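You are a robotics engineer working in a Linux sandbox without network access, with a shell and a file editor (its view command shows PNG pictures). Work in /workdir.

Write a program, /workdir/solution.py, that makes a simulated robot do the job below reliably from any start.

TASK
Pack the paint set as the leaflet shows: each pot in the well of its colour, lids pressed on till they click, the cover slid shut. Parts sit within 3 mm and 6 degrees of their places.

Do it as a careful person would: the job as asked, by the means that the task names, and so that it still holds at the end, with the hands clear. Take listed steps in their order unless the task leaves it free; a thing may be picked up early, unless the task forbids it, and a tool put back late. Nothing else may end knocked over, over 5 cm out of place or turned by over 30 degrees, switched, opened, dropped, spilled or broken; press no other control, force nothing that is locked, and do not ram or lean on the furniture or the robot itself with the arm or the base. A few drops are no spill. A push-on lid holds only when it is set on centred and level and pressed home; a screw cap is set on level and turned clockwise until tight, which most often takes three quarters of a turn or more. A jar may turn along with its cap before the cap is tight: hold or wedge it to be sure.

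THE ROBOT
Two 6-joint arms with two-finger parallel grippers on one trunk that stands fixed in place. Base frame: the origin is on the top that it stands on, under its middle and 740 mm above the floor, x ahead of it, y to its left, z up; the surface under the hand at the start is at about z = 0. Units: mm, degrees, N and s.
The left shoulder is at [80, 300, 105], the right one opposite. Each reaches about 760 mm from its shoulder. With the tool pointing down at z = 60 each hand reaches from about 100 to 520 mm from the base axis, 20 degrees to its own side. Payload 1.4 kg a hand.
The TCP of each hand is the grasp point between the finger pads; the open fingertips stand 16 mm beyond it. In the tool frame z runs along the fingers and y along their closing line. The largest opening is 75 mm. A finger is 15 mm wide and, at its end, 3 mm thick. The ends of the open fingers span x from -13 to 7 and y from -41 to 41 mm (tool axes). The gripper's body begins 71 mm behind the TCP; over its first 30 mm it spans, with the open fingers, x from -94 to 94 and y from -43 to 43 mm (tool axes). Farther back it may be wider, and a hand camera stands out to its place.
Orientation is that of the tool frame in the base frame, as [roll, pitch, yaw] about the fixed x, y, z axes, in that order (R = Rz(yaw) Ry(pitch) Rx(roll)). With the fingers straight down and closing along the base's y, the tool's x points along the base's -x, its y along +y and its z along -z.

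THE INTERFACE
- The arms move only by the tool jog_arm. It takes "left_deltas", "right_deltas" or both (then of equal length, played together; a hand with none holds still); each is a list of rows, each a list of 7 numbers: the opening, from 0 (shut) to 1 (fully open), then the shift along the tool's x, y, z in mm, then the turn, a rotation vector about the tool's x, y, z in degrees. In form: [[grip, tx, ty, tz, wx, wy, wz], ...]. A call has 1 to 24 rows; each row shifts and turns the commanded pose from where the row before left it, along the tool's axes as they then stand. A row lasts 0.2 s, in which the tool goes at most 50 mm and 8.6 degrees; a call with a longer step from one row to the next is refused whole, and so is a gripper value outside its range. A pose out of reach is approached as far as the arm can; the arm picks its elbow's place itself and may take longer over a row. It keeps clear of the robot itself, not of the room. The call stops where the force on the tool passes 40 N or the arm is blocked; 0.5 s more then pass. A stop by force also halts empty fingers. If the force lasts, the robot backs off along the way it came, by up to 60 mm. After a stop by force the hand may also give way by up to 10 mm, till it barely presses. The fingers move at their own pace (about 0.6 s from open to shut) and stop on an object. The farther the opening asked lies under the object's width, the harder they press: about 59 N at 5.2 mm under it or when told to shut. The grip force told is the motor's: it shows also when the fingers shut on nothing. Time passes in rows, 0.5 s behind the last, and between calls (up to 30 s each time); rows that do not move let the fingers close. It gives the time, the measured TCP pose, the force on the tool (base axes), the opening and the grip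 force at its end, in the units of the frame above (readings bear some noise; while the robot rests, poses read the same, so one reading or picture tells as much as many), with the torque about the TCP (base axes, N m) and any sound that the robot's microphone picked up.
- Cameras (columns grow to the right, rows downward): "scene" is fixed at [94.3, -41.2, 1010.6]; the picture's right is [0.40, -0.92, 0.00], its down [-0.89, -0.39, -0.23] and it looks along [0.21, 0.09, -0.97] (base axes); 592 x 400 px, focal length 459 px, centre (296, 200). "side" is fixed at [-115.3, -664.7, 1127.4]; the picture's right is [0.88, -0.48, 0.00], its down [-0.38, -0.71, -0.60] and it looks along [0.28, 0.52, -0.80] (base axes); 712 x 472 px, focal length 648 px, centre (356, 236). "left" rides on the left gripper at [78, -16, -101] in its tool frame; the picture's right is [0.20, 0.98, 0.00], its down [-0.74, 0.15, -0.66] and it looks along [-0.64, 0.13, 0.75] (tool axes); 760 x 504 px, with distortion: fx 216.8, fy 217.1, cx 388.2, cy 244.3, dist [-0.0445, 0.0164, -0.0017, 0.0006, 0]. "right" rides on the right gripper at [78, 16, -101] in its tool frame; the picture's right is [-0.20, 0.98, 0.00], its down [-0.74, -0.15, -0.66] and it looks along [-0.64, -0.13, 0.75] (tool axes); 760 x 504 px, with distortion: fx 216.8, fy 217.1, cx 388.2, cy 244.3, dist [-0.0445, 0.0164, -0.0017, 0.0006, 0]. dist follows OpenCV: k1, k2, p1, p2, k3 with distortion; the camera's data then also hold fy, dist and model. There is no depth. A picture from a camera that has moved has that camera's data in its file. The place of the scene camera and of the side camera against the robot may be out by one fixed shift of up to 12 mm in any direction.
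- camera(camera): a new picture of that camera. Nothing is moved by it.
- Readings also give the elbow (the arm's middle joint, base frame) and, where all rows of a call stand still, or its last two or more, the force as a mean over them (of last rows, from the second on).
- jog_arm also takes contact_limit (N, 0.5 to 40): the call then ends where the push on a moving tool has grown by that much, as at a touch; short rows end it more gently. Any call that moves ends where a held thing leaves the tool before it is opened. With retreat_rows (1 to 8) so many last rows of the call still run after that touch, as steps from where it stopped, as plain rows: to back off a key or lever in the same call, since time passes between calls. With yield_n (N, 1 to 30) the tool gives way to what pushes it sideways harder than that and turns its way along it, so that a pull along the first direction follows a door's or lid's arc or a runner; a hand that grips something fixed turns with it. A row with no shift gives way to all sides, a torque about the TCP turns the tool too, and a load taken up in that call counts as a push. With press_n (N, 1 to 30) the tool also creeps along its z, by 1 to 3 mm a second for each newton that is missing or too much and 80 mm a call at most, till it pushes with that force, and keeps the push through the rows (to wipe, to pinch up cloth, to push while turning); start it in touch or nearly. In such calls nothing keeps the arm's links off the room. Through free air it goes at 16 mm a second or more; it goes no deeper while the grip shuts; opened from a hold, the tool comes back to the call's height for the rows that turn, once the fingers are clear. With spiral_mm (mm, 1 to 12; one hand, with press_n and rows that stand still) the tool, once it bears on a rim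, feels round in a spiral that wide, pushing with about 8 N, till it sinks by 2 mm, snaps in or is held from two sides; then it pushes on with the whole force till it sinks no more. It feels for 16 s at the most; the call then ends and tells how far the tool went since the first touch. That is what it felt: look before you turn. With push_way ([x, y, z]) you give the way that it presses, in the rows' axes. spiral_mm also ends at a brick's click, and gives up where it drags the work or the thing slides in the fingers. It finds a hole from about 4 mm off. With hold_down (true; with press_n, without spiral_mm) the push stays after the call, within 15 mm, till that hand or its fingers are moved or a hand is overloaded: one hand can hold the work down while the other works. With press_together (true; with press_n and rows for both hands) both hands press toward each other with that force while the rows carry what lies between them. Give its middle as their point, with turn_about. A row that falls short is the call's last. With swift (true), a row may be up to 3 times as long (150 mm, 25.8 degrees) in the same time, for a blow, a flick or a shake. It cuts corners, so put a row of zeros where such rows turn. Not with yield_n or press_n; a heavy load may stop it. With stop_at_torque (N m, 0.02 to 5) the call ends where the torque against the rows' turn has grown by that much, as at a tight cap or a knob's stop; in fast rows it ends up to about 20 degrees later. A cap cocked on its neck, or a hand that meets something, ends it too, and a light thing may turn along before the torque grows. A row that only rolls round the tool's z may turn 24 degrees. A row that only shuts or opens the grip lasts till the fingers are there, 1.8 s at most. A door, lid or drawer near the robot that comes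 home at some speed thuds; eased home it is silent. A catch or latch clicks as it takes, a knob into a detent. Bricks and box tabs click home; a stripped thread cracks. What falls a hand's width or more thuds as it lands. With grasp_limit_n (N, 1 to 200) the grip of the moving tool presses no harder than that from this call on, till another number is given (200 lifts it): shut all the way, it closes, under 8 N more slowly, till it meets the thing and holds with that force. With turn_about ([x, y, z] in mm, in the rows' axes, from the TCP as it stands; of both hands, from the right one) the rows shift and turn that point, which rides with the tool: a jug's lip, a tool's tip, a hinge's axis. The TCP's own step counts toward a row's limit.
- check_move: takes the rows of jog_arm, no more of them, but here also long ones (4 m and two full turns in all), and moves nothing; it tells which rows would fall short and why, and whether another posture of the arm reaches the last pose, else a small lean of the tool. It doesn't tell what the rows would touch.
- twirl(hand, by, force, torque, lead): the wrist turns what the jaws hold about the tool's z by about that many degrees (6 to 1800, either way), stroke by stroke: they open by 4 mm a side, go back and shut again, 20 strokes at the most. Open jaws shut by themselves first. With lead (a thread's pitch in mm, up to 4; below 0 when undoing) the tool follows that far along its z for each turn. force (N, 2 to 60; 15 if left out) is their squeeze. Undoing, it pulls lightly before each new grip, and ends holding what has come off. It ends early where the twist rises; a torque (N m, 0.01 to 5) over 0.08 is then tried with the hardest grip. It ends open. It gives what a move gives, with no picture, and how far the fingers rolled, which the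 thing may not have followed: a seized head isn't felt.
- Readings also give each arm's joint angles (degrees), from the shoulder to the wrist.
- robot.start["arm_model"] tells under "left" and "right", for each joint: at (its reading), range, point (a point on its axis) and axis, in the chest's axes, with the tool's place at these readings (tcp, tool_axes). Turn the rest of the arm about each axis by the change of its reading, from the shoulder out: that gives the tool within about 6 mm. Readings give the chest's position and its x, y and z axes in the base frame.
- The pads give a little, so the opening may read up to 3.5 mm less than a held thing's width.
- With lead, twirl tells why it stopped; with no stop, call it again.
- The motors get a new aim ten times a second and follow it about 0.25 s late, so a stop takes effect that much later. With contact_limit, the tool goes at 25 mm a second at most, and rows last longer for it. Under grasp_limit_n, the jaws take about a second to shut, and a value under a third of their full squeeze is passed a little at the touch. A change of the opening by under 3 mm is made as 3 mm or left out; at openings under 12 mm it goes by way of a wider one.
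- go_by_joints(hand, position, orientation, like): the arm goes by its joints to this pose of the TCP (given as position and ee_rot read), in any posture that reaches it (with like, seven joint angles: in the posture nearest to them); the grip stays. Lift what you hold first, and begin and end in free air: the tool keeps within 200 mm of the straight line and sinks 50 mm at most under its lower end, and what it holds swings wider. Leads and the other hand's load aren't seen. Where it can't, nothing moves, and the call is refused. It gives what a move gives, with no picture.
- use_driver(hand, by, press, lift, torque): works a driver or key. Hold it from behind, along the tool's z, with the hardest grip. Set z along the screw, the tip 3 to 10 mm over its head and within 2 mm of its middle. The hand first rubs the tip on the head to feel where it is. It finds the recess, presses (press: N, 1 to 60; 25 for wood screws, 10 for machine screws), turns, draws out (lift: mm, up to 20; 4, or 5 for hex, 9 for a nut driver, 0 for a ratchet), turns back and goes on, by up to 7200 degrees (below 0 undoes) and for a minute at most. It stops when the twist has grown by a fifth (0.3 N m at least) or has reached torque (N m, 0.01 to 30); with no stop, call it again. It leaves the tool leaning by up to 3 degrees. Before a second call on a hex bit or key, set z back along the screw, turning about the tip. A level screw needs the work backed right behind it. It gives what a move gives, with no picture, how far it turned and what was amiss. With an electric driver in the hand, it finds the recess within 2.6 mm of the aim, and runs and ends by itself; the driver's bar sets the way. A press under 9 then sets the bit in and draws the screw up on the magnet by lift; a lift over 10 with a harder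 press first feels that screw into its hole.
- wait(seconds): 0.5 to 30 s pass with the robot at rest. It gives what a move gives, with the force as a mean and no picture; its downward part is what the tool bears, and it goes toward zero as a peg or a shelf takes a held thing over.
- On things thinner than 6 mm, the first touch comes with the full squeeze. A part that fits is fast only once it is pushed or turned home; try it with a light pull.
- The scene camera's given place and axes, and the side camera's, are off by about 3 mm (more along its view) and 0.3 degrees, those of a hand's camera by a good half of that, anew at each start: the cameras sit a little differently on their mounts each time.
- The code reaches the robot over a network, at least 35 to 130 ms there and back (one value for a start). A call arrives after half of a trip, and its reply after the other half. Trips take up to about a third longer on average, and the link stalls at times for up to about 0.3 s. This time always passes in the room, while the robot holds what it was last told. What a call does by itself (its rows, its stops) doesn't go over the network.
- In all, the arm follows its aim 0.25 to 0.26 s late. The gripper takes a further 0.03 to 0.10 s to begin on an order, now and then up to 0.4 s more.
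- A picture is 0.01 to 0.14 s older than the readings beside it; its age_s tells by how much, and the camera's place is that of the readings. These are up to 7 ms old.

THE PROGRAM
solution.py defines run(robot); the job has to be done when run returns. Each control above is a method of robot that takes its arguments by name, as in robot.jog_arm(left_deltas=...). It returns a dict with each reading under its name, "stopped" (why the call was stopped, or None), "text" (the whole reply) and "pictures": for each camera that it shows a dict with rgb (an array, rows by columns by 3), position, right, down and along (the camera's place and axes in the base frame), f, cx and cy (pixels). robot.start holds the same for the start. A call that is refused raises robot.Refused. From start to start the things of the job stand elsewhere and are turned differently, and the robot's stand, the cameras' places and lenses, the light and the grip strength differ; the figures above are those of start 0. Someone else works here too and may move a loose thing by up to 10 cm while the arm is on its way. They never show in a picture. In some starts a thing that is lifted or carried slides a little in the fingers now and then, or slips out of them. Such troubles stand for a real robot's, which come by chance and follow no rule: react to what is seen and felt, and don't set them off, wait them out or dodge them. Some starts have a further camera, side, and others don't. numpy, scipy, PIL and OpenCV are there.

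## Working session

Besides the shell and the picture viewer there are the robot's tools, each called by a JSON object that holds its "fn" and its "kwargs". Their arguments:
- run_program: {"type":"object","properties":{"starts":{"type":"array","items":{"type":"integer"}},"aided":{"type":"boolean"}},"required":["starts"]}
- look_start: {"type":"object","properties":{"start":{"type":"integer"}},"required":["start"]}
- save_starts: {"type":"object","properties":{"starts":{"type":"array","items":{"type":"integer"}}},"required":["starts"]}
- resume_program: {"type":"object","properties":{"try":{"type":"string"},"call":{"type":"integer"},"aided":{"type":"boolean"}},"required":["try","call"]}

Start 0 reads:
clock: 0.0
left_position: [397.5, 294.8, 116.1]
left_ee_rot: [-179.4, -0.5, 180.0]
left_force: [-0.6, -1.3, -0.8]
left_wrist_torque: [0.0, -0.02, 0.0]
left_grip_width: 75.0
left_gripper_force: 0.1
left_joint angles: [0.5, 25.0, 0.0, 76.1, 79.4, 89.4, 0.5]
left_elbow: [191.0, 299.1, 344.1]
right_position: [398.6, -294.5, 120.7]
right_ee_rot: [179.3, -1.2, 179.9]
right_force: [0.0, 0.3, 0.1]
right_wrist_torque: [0.04, -0.01, 0.0]
right_grip_width: 75.0
right_gripper_force: 0.0
right_joint angles: [0.5, 26.0, 0.0, 73.7, 81.4, 89.3, 0.6]
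right_elbow: [196.0, -299.0, 342.0]
chest position: [0.0, 0.1, 105.1]
chest axes: [[1.0, 0.0, 0.0], [0.0, 1.0, 0.0], [0.0, 0.0, 1.0]]
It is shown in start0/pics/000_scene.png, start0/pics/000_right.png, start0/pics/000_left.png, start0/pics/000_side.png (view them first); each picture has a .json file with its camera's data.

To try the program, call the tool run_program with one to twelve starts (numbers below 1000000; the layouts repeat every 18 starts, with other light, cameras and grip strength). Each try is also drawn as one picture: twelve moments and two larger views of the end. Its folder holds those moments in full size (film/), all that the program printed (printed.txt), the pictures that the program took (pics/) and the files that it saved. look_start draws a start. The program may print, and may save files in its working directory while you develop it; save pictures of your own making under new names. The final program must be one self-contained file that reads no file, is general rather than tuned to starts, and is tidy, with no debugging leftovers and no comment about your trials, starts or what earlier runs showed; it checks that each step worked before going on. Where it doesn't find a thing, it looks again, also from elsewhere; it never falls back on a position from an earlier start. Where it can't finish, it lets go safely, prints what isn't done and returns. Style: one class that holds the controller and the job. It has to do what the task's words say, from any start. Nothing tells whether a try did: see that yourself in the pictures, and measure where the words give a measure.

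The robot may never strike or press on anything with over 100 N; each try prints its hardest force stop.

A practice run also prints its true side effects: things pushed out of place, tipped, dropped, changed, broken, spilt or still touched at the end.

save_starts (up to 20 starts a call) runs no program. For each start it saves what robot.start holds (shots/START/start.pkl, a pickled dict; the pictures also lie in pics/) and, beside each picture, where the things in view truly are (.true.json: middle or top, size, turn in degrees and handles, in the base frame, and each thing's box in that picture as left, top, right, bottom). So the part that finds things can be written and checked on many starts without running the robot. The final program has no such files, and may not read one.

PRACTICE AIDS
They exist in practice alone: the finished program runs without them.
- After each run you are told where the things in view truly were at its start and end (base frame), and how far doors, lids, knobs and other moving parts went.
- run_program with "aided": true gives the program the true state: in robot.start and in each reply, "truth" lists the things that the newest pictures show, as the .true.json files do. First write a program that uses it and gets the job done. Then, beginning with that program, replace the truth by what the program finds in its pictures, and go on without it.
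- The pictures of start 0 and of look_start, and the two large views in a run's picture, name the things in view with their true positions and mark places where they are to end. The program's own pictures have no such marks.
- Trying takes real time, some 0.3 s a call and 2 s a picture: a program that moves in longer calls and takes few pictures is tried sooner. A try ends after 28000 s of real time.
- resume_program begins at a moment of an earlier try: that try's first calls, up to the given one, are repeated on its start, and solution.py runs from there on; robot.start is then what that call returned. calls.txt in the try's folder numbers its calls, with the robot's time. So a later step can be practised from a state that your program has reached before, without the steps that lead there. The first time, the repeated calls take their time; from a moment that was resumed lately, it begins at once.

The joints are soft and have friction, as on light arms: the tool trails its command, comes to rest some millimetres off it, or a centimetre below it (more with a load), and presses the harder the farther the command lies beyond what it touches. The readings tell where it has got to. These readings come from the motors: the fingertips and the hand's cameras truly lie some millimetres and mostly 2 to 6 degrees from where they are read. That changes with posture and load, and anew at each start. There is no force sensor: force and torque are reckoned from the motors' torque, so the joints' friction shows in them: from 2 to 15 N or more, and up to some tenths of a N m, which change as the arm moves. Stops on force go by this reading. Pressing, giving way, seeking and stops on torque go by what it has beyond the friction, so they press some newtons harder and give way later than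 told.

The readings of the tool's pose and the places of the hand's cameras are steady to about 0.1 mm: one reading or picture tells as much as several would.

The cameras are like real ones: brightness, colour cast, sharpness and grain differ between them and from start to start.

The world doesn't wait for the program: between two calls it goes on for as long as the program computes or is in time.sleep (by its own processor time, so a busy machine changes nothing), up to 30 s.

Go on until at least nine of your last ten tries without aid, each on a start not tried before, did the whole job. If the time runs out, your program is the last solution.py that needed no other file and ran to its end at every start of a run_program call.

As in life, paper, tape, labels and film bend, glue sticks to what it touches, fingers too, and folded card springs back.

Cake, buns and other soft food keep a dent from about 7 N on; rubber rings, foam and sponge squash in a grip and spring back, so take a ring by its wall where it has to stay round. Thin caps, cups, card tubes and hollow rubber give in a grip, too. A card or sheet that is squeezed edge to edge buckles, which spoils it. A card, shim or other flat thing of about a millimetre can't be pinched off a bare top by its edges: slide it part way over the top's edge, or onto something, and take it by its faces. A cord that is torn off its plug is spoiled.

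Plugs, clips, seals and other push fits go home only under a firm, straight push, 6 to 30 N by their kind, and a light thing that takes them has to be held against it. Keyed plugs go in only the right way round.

```bash
cd /workdir; ls -laR . | head -50; nproc; free -g; python3 -c "import numpy, scipy, cv2, PIL; print(numpy.__version__, scipy.__version__, cv2.__version__, PIL.__version__)"; python3 --version
```

```text
.:
total 16
drwxr-xr-x  4 agent agent 4096 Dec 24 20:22 .
drwxr-xr-x 22 root  root  4096 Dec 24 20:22 ..
drwxr-xr-x  2 agent agent 4096 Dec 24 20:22 pics
drwxr-xr-x  3 agent agent 4096 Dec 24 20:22 start0

./pics:
total 8
drwxr-xr-x 2 agent agent 4096 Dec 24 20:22 .
drwxr-xr-x 4 agent agent 4096 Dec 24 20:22 ..

./start0:
total 12
drwxr-xr-x 3 agent agent 4096 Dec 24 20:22 .
drwxr-xr-x 4 agent agent 4096 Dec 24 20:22 ..
drwxr-xr-x 2 agent agent 4096 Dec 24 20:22 pics

./start0/pics:
total 2000
drwxr-xr-x 2 agent agent   4096 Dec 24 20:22 .
drwxr-xr-x 3 agent agent   4096 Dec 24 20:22 ..
-rw-r--r-- 1 agent agent    274 Jan  1  1970 000_left.json
-rw-r--r-- 1 agent agent 599014 Jan  1  1970 000_left.png
-rw-r--r-- 1 agent agent    275 Jan  1  1970 000_right.json
-rw-r--r-- 1 agent agent 458223 Jan  1  1970 000_right.png
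-rw-r--r-- 1 agent agent    194 Jan  1  1970 000_scene.json
-rw-r--r-- 1 agent agent 369019 Jan  1  1970 000_scene.png
-rw-r--r-- 1 agent agent    196 Jan  1  1970 000_side.json
-rw-r--r-- 1 agent agent 589069 Jan  1  1970 000_side.png
2
               total        used        free      shared  buff/cache   available
Mem:               3           0           3           0           0           3
Swap:              0           0           0
2.3.5 1.16.1 4.12.0 12.3.0
Python 3.13.15
```

View /workdir/start0/pics/000_scene.png

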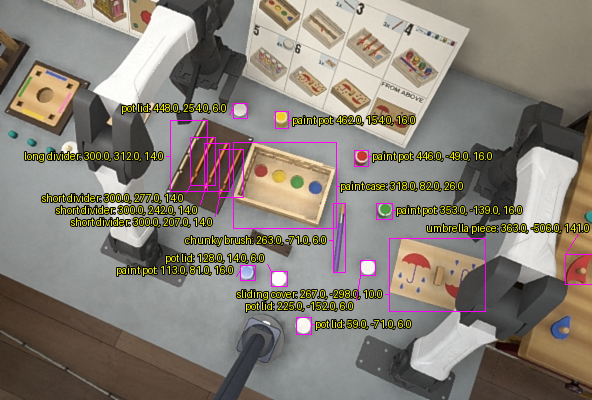

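View /workdir/start0/pics/000_side.png

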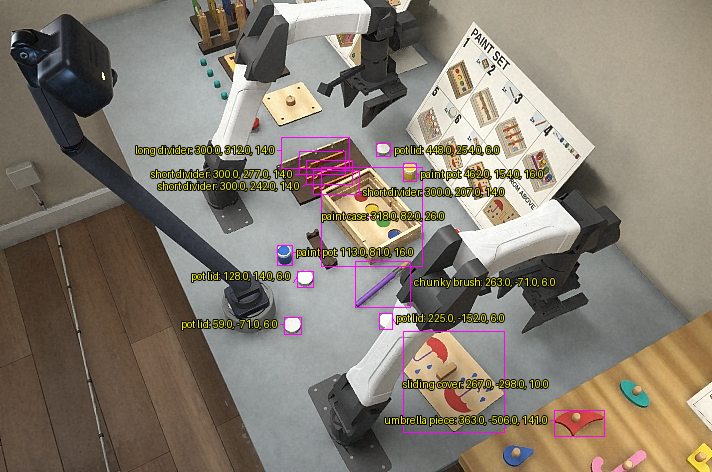

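View /workdir/start0/pics/000_left.png

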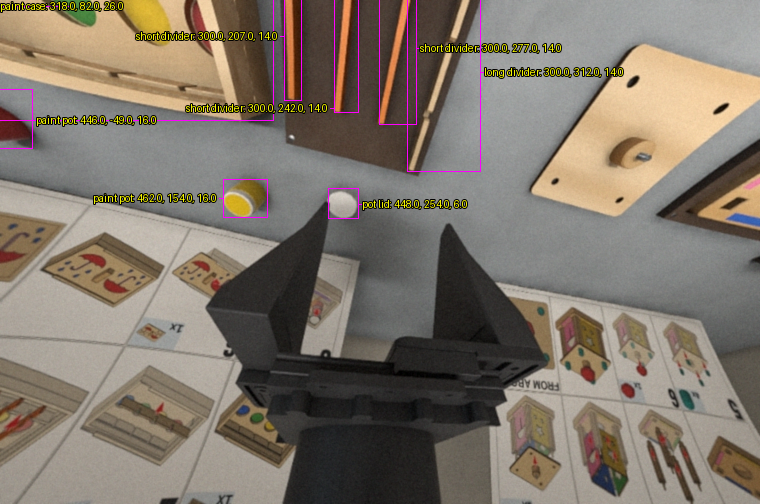

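View /workdir/start0/pics/000_right.png

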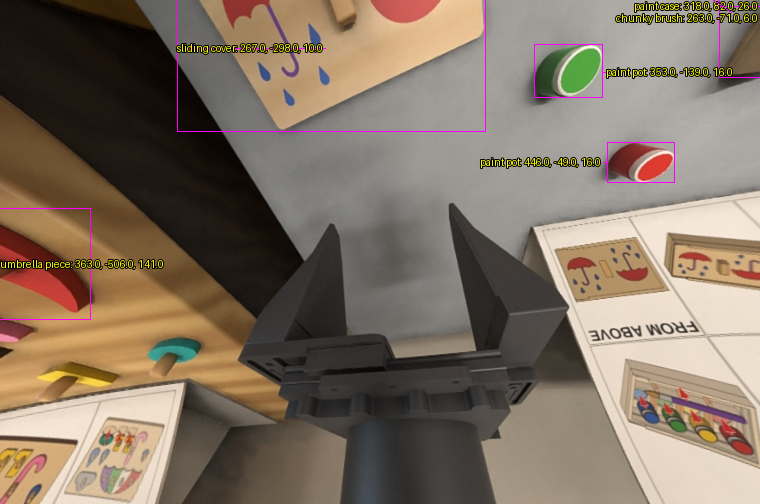

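{"fn": "save_starts", "kwargs": {"starts": [0,1,2,3,4,5,6,7,8,9,10,11,12,13,14,15,16,17]}}

```text
shots/0: start.pkl, pics/000_scene.true.json, pics/000_right.true.json, pics/000_left.true.json, pics/000_side.true.json
shots/1: start.pkl, pics/000_scene.true.json, pics/000_right.true.json, pics/000_left.true.json, pics/000_side.true.json
shots/2: start.pkl, pics/000_scene.true.json, pics/000_right.true.json, pics/000_left.true.json, pics/000_side.true.json
shots/3: start.pkl, pics/000_scene.true.json, pics/000_right.true.json, pics/000_left.true.json, pics/000_side.true.json
shots/4: start.pkl, pics/000_scene.true.json, pics/000_right.true.json, pics/000_left.true.json, pics/000_side.true.json
shots/5: start.pkl, pics/000_scene.true.json, pics/000_right.true.json, pics/000_left.true.json, pics/000_side.true.json
shots/6: start.pkl, pics/000_scene.true.json, pics/000_right.true.json, pics/000_left.true.json, pics/000_side.true.json
shots/7: start.pkl, pics/000_scene.true.json, pics/000_right.true.json, pics/000_left.true.json, pics/000_side.true.json
shots/8: start.pkl, pics/000_scene.true.json, pics/000_right.true.json, pics/000_left.true.json, pics/000_side.true.json
shots/9: start.pkl, pics/000_scene.true.json, pics/000_right.true.json, pics/000_left.true.json, pics/000_side.true.json
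shots/10: start.pkl, pics/000_scene.true.json, pics/000_right.true.json, pics/000_left.true.json, pics/000_side.true.json
shots/11: start.pkl, pics/000_scene.true.json, pics/000_right.true.json, pics/000_left.true.json, pics/000_side.true.json
shots/12: start.pkl, pics/000_scene.true.json, pics/000_right.true.json, pics/000_left.true.json, pics/000_side.true.json
shots/13: start.pkl, pics/000_scene.true.json, pics/000_right.true.json, pics/000_left.true.json, pics/000_side.true.json
shots/14: start.pkl, pics/000_scene.true.json, pics/000_right.true.json, pics/000_left.true.json, pics/000_side.true.json
shots/15: start.pkl, pics/000_scene.true.json, pics/000_right.true.json, pics/000_left.true.json, pics/000_side.true.json
shots/16: start.pkl, pics/000_scene.true.json, pics/000_right.true.json, pics/000_left.true.json, pics/000_side.true.json
shots/17: start.pkl, pics/000_scene.true.json, pics/000_right.true.json, pics/000_left.true.json, pics/000_side.true.json
```

```bash
cd /workdir; cat start0/pics/*.json; ls -R shots | head -40
```

```text
{"position": [319.8, 278.8, 217.5], "right": [-0.2024, 0.9793, -0.0087], "down": [0.7453, 0.1598, 0.6473], "along": [0.6353, 0.1245, -0.7622], "f": 216.8, "cx": 388.2, "cy": 244.3, "fy": 217.1, "dist": [-0.0445, 0.0164, -0.0017, 0.0006, 0], "model": "radial", "age_s": 0.05}{"position": [322.6, -280.5, 224.4], "right": [0.2056, 0.9786, 0.0081], "down": [0.7523, -0.1632, 0.6383], "along": [0.626, -0.1252, -0.7697], "f": 216.8, "cx": 388.2, "cy": 244.3, "fy": 217.1, "dist": [-0.0445, 0.0164, -0.0017, 0.0006, 0], "model": "radial", "age_s": 0.031}{"position": [94.3, -41.2, 1010.6], "right": [0.3952, -0.9186, 0.0], "down": [-0.8949, -0.385, -0.2258], "along": [0.2074, 0.0893, -0.9742], "f": 459.0, "cx": 296.0, "cy": 200.0, "age_s": 0.039}{"position":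 [-115.3, -664.7, 1127.4], "right": [0.879, -0.4768, 0.0], "down": [-0.3829, -0.7059, -0.5959], "along": [0.2842, 0.5238, -0.803], "f": 648.4, "cx": 356.0, "cy": 236.0, "age_s": 0.057}shots:
0
1
10
11
12
13
14
15
16
17
2
3
4
5
6
7
8
9

shots/0:
pics
start.pkl

shots/0/pics:
000_left.json
000_left.png
000_left.true.json
000_right.json
000_right.png
000_right.true.json
000_scene.json
000_scene.png
000_scene.true.json
000_side.json
000_side.png
000_side.true.json

shots/1:
pics
```

```bash
cd /workdir; cat shots/0/pics/000_scene.true.json; echo; python3 -c "
import pickle
s=pickle.load(open('shots/0/start.pkl','rb'))
for k,v in s.items():
    if k=='pictures':
        for c,p in v.items(): print(c,{a:(b if a!='rgb' else b.shape) for a,b in p.items()})
    else: print(k,repr(v))
"
```

```text
{"time_s": 0.0, "things": [{"name": "paint case", "centre": [318.0, 82.0, 26.0], "size": [190.0, 130.0, 53.0], "yaw": -85.0, "tilt": 0, "foot_top_z": [0.0, 53.0], "box": [233, 142, 336, 228]}, {"name": "long divider", "centre": [300.0, 312.0, 14.0], "size": [175.0, 4.0, 22.0], "yaw": 0.0, "tilt": 0, "foot_top_z": [3.0, 25.0], "box": [170, 120, 207, 191]}, {"name": "short divider", "centre": [300.0, 277.0, 14.0], "size": [115.0, 4.0, 22.0], "yaw": 0.0, "tilt": 0, "foot_top_z": [3.0, 25.0], "box": [190, 137, 215, 185]}, {"name": "short divider", "centre": [300.0, 242.0, 14.0], "size": [115.0, 4.0, 22.0], "yaw": 0.0, "tilt": 0, "foot_top_z": [3.0, 25.0], "box": [204, 143, 229, 191]}, {"name": "short divider", "centre": [300.0, 207.0, 14.0], "size": [115.0, 4.0, 22.0], "yaw": 0.0, "tilt": 0, "foot_top_z": [3.0, 25.0], "box": [219, 149, 243, 197]}, {"name": "paint pot", "centre": [446.0, -49.0, 16.0], "size": [30.0, 30.0, 32.0], "yaw": 110.0, "tilt": 0, "foot_top_z": [0.0, 32.0], "box": [354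, 150, 368, 166]}, {"name": "paint pot", "centre": [462.0, 154.0, 16.0], "size": [30.0, 30.0, 32.0], "yaw": 57.0, "tilt": 0, "foot_top_z": [0.0, 32.0], "box": [275, 111, 288, 128]}, {"name": "paint pot", "centre": [353.0, -139.0, 16.0], "size": [30.0, 30.0, 32.0], "yaw": 165.0, "tilt": 0, "foot_top_z": [0.0, 32.0], "box": [376, 203, 392, 219]}, {"name": "paint pot", "centre": [113.0, 81.0, 16.0], "size": [30.0, 30.0, 32.0], "yaw": 134.0, "tilt": 0, "foot_top_z": [0.0, 32.0], "box": [240, 265, 255, 280]}, {"name": "chunky brush", "centre": [263.0, -71.0, 6.0], "size": [152.0, 12.0, 12.0], "yaw": 15.0, "tilt": 0, "foot_top_z": [0.0, 12.0], "box": [333, 203, 345, 272]}, {"name": "sliding cover", "centre": [267.0, -298.0, 10.0], "size": [186.0, 122.0, 20.0], "yaw": -83.0, "tilt": 0, "foot_top_z": [0.0, 20.0], "box": [389, 238, 485, 311]}, {"name": "pot lid", "centre": [448.0, 254.0, 6.0], "size": [32.0, 32.0, 11.0], "yaw": 48.0, "tilt": 0, "foot_top_z": [0.0, 11.0], "box": [233, 103, 247, 118]}, {"name": "pot lid", "centre": [59.0, -71.0, 6.0], "size": [32.0, 32.0, 11.0], "yaw": -174.0, "tilt": 0, "foot_top_z": [0.0, 11.0], "box": [296, 317, 311, 334]}, {"name": "pot lid", "centre": [225.0, -152.0, 6.0], "size": [32.0, 32.0, 11.0], "yaw": 53.0, "tilt": 0, "foot_top_z": [0.0, 11.0], "box": [360, 260, 375, 275]}, {"name": "pot lid", "centre": [128.0, 14.0, 6.0], "size": [32.0, 32.0, 11.0], "yaw": 124.0, "tilt": 0, "foot_top_z": [0.0, 11.0], "box": [271, 271, 287, 286]}, {"name": "umbrella piece", "centre": [363.0, -506.0, 141.0], "size": [56.0, 57.0, 25.0], "yaw": -70.0, "tilt": 0, "foot_top_z": [128.0, 153.0], "box": [565, 254, 592, 284]}]}
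stopped None
text 'clock: 0.0\nleft_position: [397.5, 294.8, 116.1]\nleft_ee_rot: [-179.4, -0.5, 180.0]\nleft_force: [-0.6, -1.3, -0.8]\nleft_wrist_torque: [0.0, -0.02, 0.0]\nleft_grip_width: 75.0\nleft_gripper_force: 0.1\nleft_joint angles: [0.5, 25.0, 0.0, 76.1, 79.4, 89.4, 0.5]\nleft_elbow: [191.0, 299.1, 344.1]\nright_position: [398.6, -294.5, 120.7]\nright_ee_rot: [179.3, -1.2, 179.9]\nright_force: [0.0, 0.3, 0.1]\nright_wrist_torque: [0.04, -0.01, 0.0]\nright_grip_width: 75.0\nright_gripper_force: 0.0\nright_joint angles: [0.5, 26.0, 0.0, 73.7, 81.4, 89.3, 0.6]\nright_elbow: [196.0, -299.0, 342.0]\nchest position: [0.0, 0.1, 105.1]\nchest axes: [[1.0, 0.0, 0.0], [0.0, 1.0, 0.0], [0.0, 0.0, 1.0]]'
clock 0.0
left_position [397.5, 294.8, 116.1]
left_ee_rot [-179.4, -0.5, 180.0]
left_force [-0.6, -1.3, -0.8]
left_wrist_torque [0.0, -0.02, 0.0]
left_grip_width 75.0
left_gripper_force 0.1
left_joint angles [0.5, 25.0, 0.0, 76.1, 79.4, 89.4, 0.5]
left_elbow [191.0, 299.1, 344.1]
right_position [398.6, -294.5, 120.7]
right_ee_rot [179.3, -1.2, 179.9]
right_force [0.0, 0.3, 0.1]
right_wrist_torque [0.04, -0.01, 0.0]
right_grip_width 75.0
right_gripper_force 0.0
right_joint angles [0.5, 26.0, 0.0, 73.7, 81.4, 89.3, 0.6]
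right_elbow [196.0, -299.0, 342.0]
chest position [0.0, 0.1, 105.1]
chest axes [[1.0, 0.0, 0.0], [0.0, 1.0, 0.0], [0.0, 0.0, 1.0]]
scene {'position': array([  94.3,  -41.2, 1010.6]), 'right': array([ 0.3952, -0.9186,  0.    ]), 'down': array([-0.8949, -0.385 , -0.2258]), 'along': array([ 0.2074,  0.0893, -0.9742]), 'f': 459.0, 'cx': 296.0, 'cy': 200.0, 'age_s': 0.039, 'rgb': (400, 592, 3)}
right {'position': array([ 322.6, -280.5,  224.4]), 'right': array([0.2056, 0.9786, 0.0081]), 'down': array([ 0.7523, -0.1632,  0.6383]), 'along': array([ 0.626 , -0.1252, -0.7697]), 'f': 216.8, 'cx': 388.2, 'cy': 244.3, 'fy': 217.1, 'dist': array([-0.0445,  0.0164, -0.0017,  0.0006,  0.    ]), 'model': 'radial', 'age_s': 0.031, 'rgb': (504, 760, 3)}
left {'position': array([319.8, 278.8, 217.5]), 'right': array([-0.2024,  0.9793, -0.0087]), 'down': array([0.7453, 0.1598, 0.6473]), 'along': array([ 0.6353,  0.1245, -0.7622]), 'f': 216.8, 'cx': 388.2, 'cy': 244.3, 'fy': 217.1, 'dist': array([-0.0445,  0.0164, -0.0017,  0.0006,  0.    ]), 'model': 'radial', 'age_s': 0.05, 'rgb': (504, 760, 3)}
side {'position': array([-115.3, -664.7, 1127.4]), 'right': array([ 0.879 , -0.4768,  0.    ]), 'down': array([-0.3829, -0.7059, -0.5959]), 'along': array([ 0.2842,  0.5238, -0.803 ]), 'f': 648.4, 'cx': 356.0, 'cy': 236.0, 'age_s': 0.057, 'rgb': (472, 712, 3)}
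arm_model {'left': {'at': [0.51, 24.97, 0.0, 76.14, 79.37, 89.37, 0.53], 'range': [[-148.0, 173.0], [-88.0, 118.0], [0.0, 0.0], [2.0, 175.0], [-88.0, 88.0], [2.0, 178.0], [-118.0, 118.0]], 'point': [[60.0, 300.0, -40.9], [80.0, 299.8, 0.0], [80.0, 299.8, 0.0], [191.4, 298.8, 239.4], [443.4, 296.6, 251.1], [482.3, 296.3, 176.8], [442.5, 296.2, 141.8]], 'axis': [[0.0, 0.0, -1.0], [0.0089, 1.0, 0.0], [0.0, 0.0, 0.0], [0.0089, 1.0, 0.0], [0.0089, 1.0, 0.0], [0.9999, -0.0089, -0.0083], [0.0083, 0.0109, 0.9999]], 'slides': [False, False, False, False, False, False, False], 'tcp': [397.4, 294.8, 11.2], 'tool_axes': [[-1.0, -0.0004, 0.0084], [-0.0005, 0.9999, -0.0109], [-0.0083, -0.0109, -0.9999]]}, 'right': {'at': [0.48, 26.03, 0.0, 73.68, 81.44, 89.28, 0.56], 'range': [[-148.0, 173.0], [-88.0, 118.0], [0.0, 0.0], [2.0, 175.0], [-88.0, 88.0], [2.0, 178.0], [-118.0, 118.0]], 'point': [[60.0, -300.0, -40.9], [80.0, -299.8, 0.0], [80.0, -299.8, 0.0], [195.8, -298.8, 237.3], [447.4, -296.7, 255.1], [485.5, -296.4, 180.3], [445.2, -296.3, 145.8]], 'axis': [[0.0, 0.0, 1.0], [-0.0085, 1.0, 0.0], [0.0, 0.0, 0.0], [-0.0085, 1.0, 0.0], [-0.0085, 1.0, 0.0], [-0.9998, -0.0084, 0.02], [-0.0201, 0.0125, -0.9997]], 'slides': [False, False, False, False, False, False, False], 'tcp': [398.6, -294.6, 15.7], 'tool_axes': [[-0.9998, 0.0013, 0.0201], [0.0015, 0.9999, 0.0124], [-0.0201, 0.0125, -0.9997]]}}
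```

```bash
cd /workdir; mkdir -p w; python3 -c "
import cv2, numpy as np
ims=[cv2.imread(f'shots/{i}/pics/000_scene.png') for i in range(18)]
print([i.shape for i in ims])
import os
print([os.path.exists(f'shots/{i}/pics/000_side.png') for i in range(18)])
for k in range(3):
    sub=ims[k*6:k*6+6]
    sub=[cv2.resize(i,(740,500),interpolation=cv2.INTER_CUBIC) for i in sub]
    cv2.imwrite(f'w/sc{k}.png',np.vstack([np.hstack(sub[j*2:j*2+2]) for j in range(3)]))
"
```

```text
[(400, 592, 3), (400, 592, 3), (400, 592, 3), (400, 592, 3), (400, 592, 3), (400, 592, 3), (400, 592, 3), (400, 592, 3), (400, 592, 3), (400, 592, 3), (400, 592, 3), (400, 592, 3), (400, 592, 3), (400, 592, 3), (400, 592, 3), (400, 592, 3), (400, 592, 3), (400, 592, 3)]
[True, True, True, True, True, True, True, True, True, True, True, True, True, True, True, True, True, True]
```

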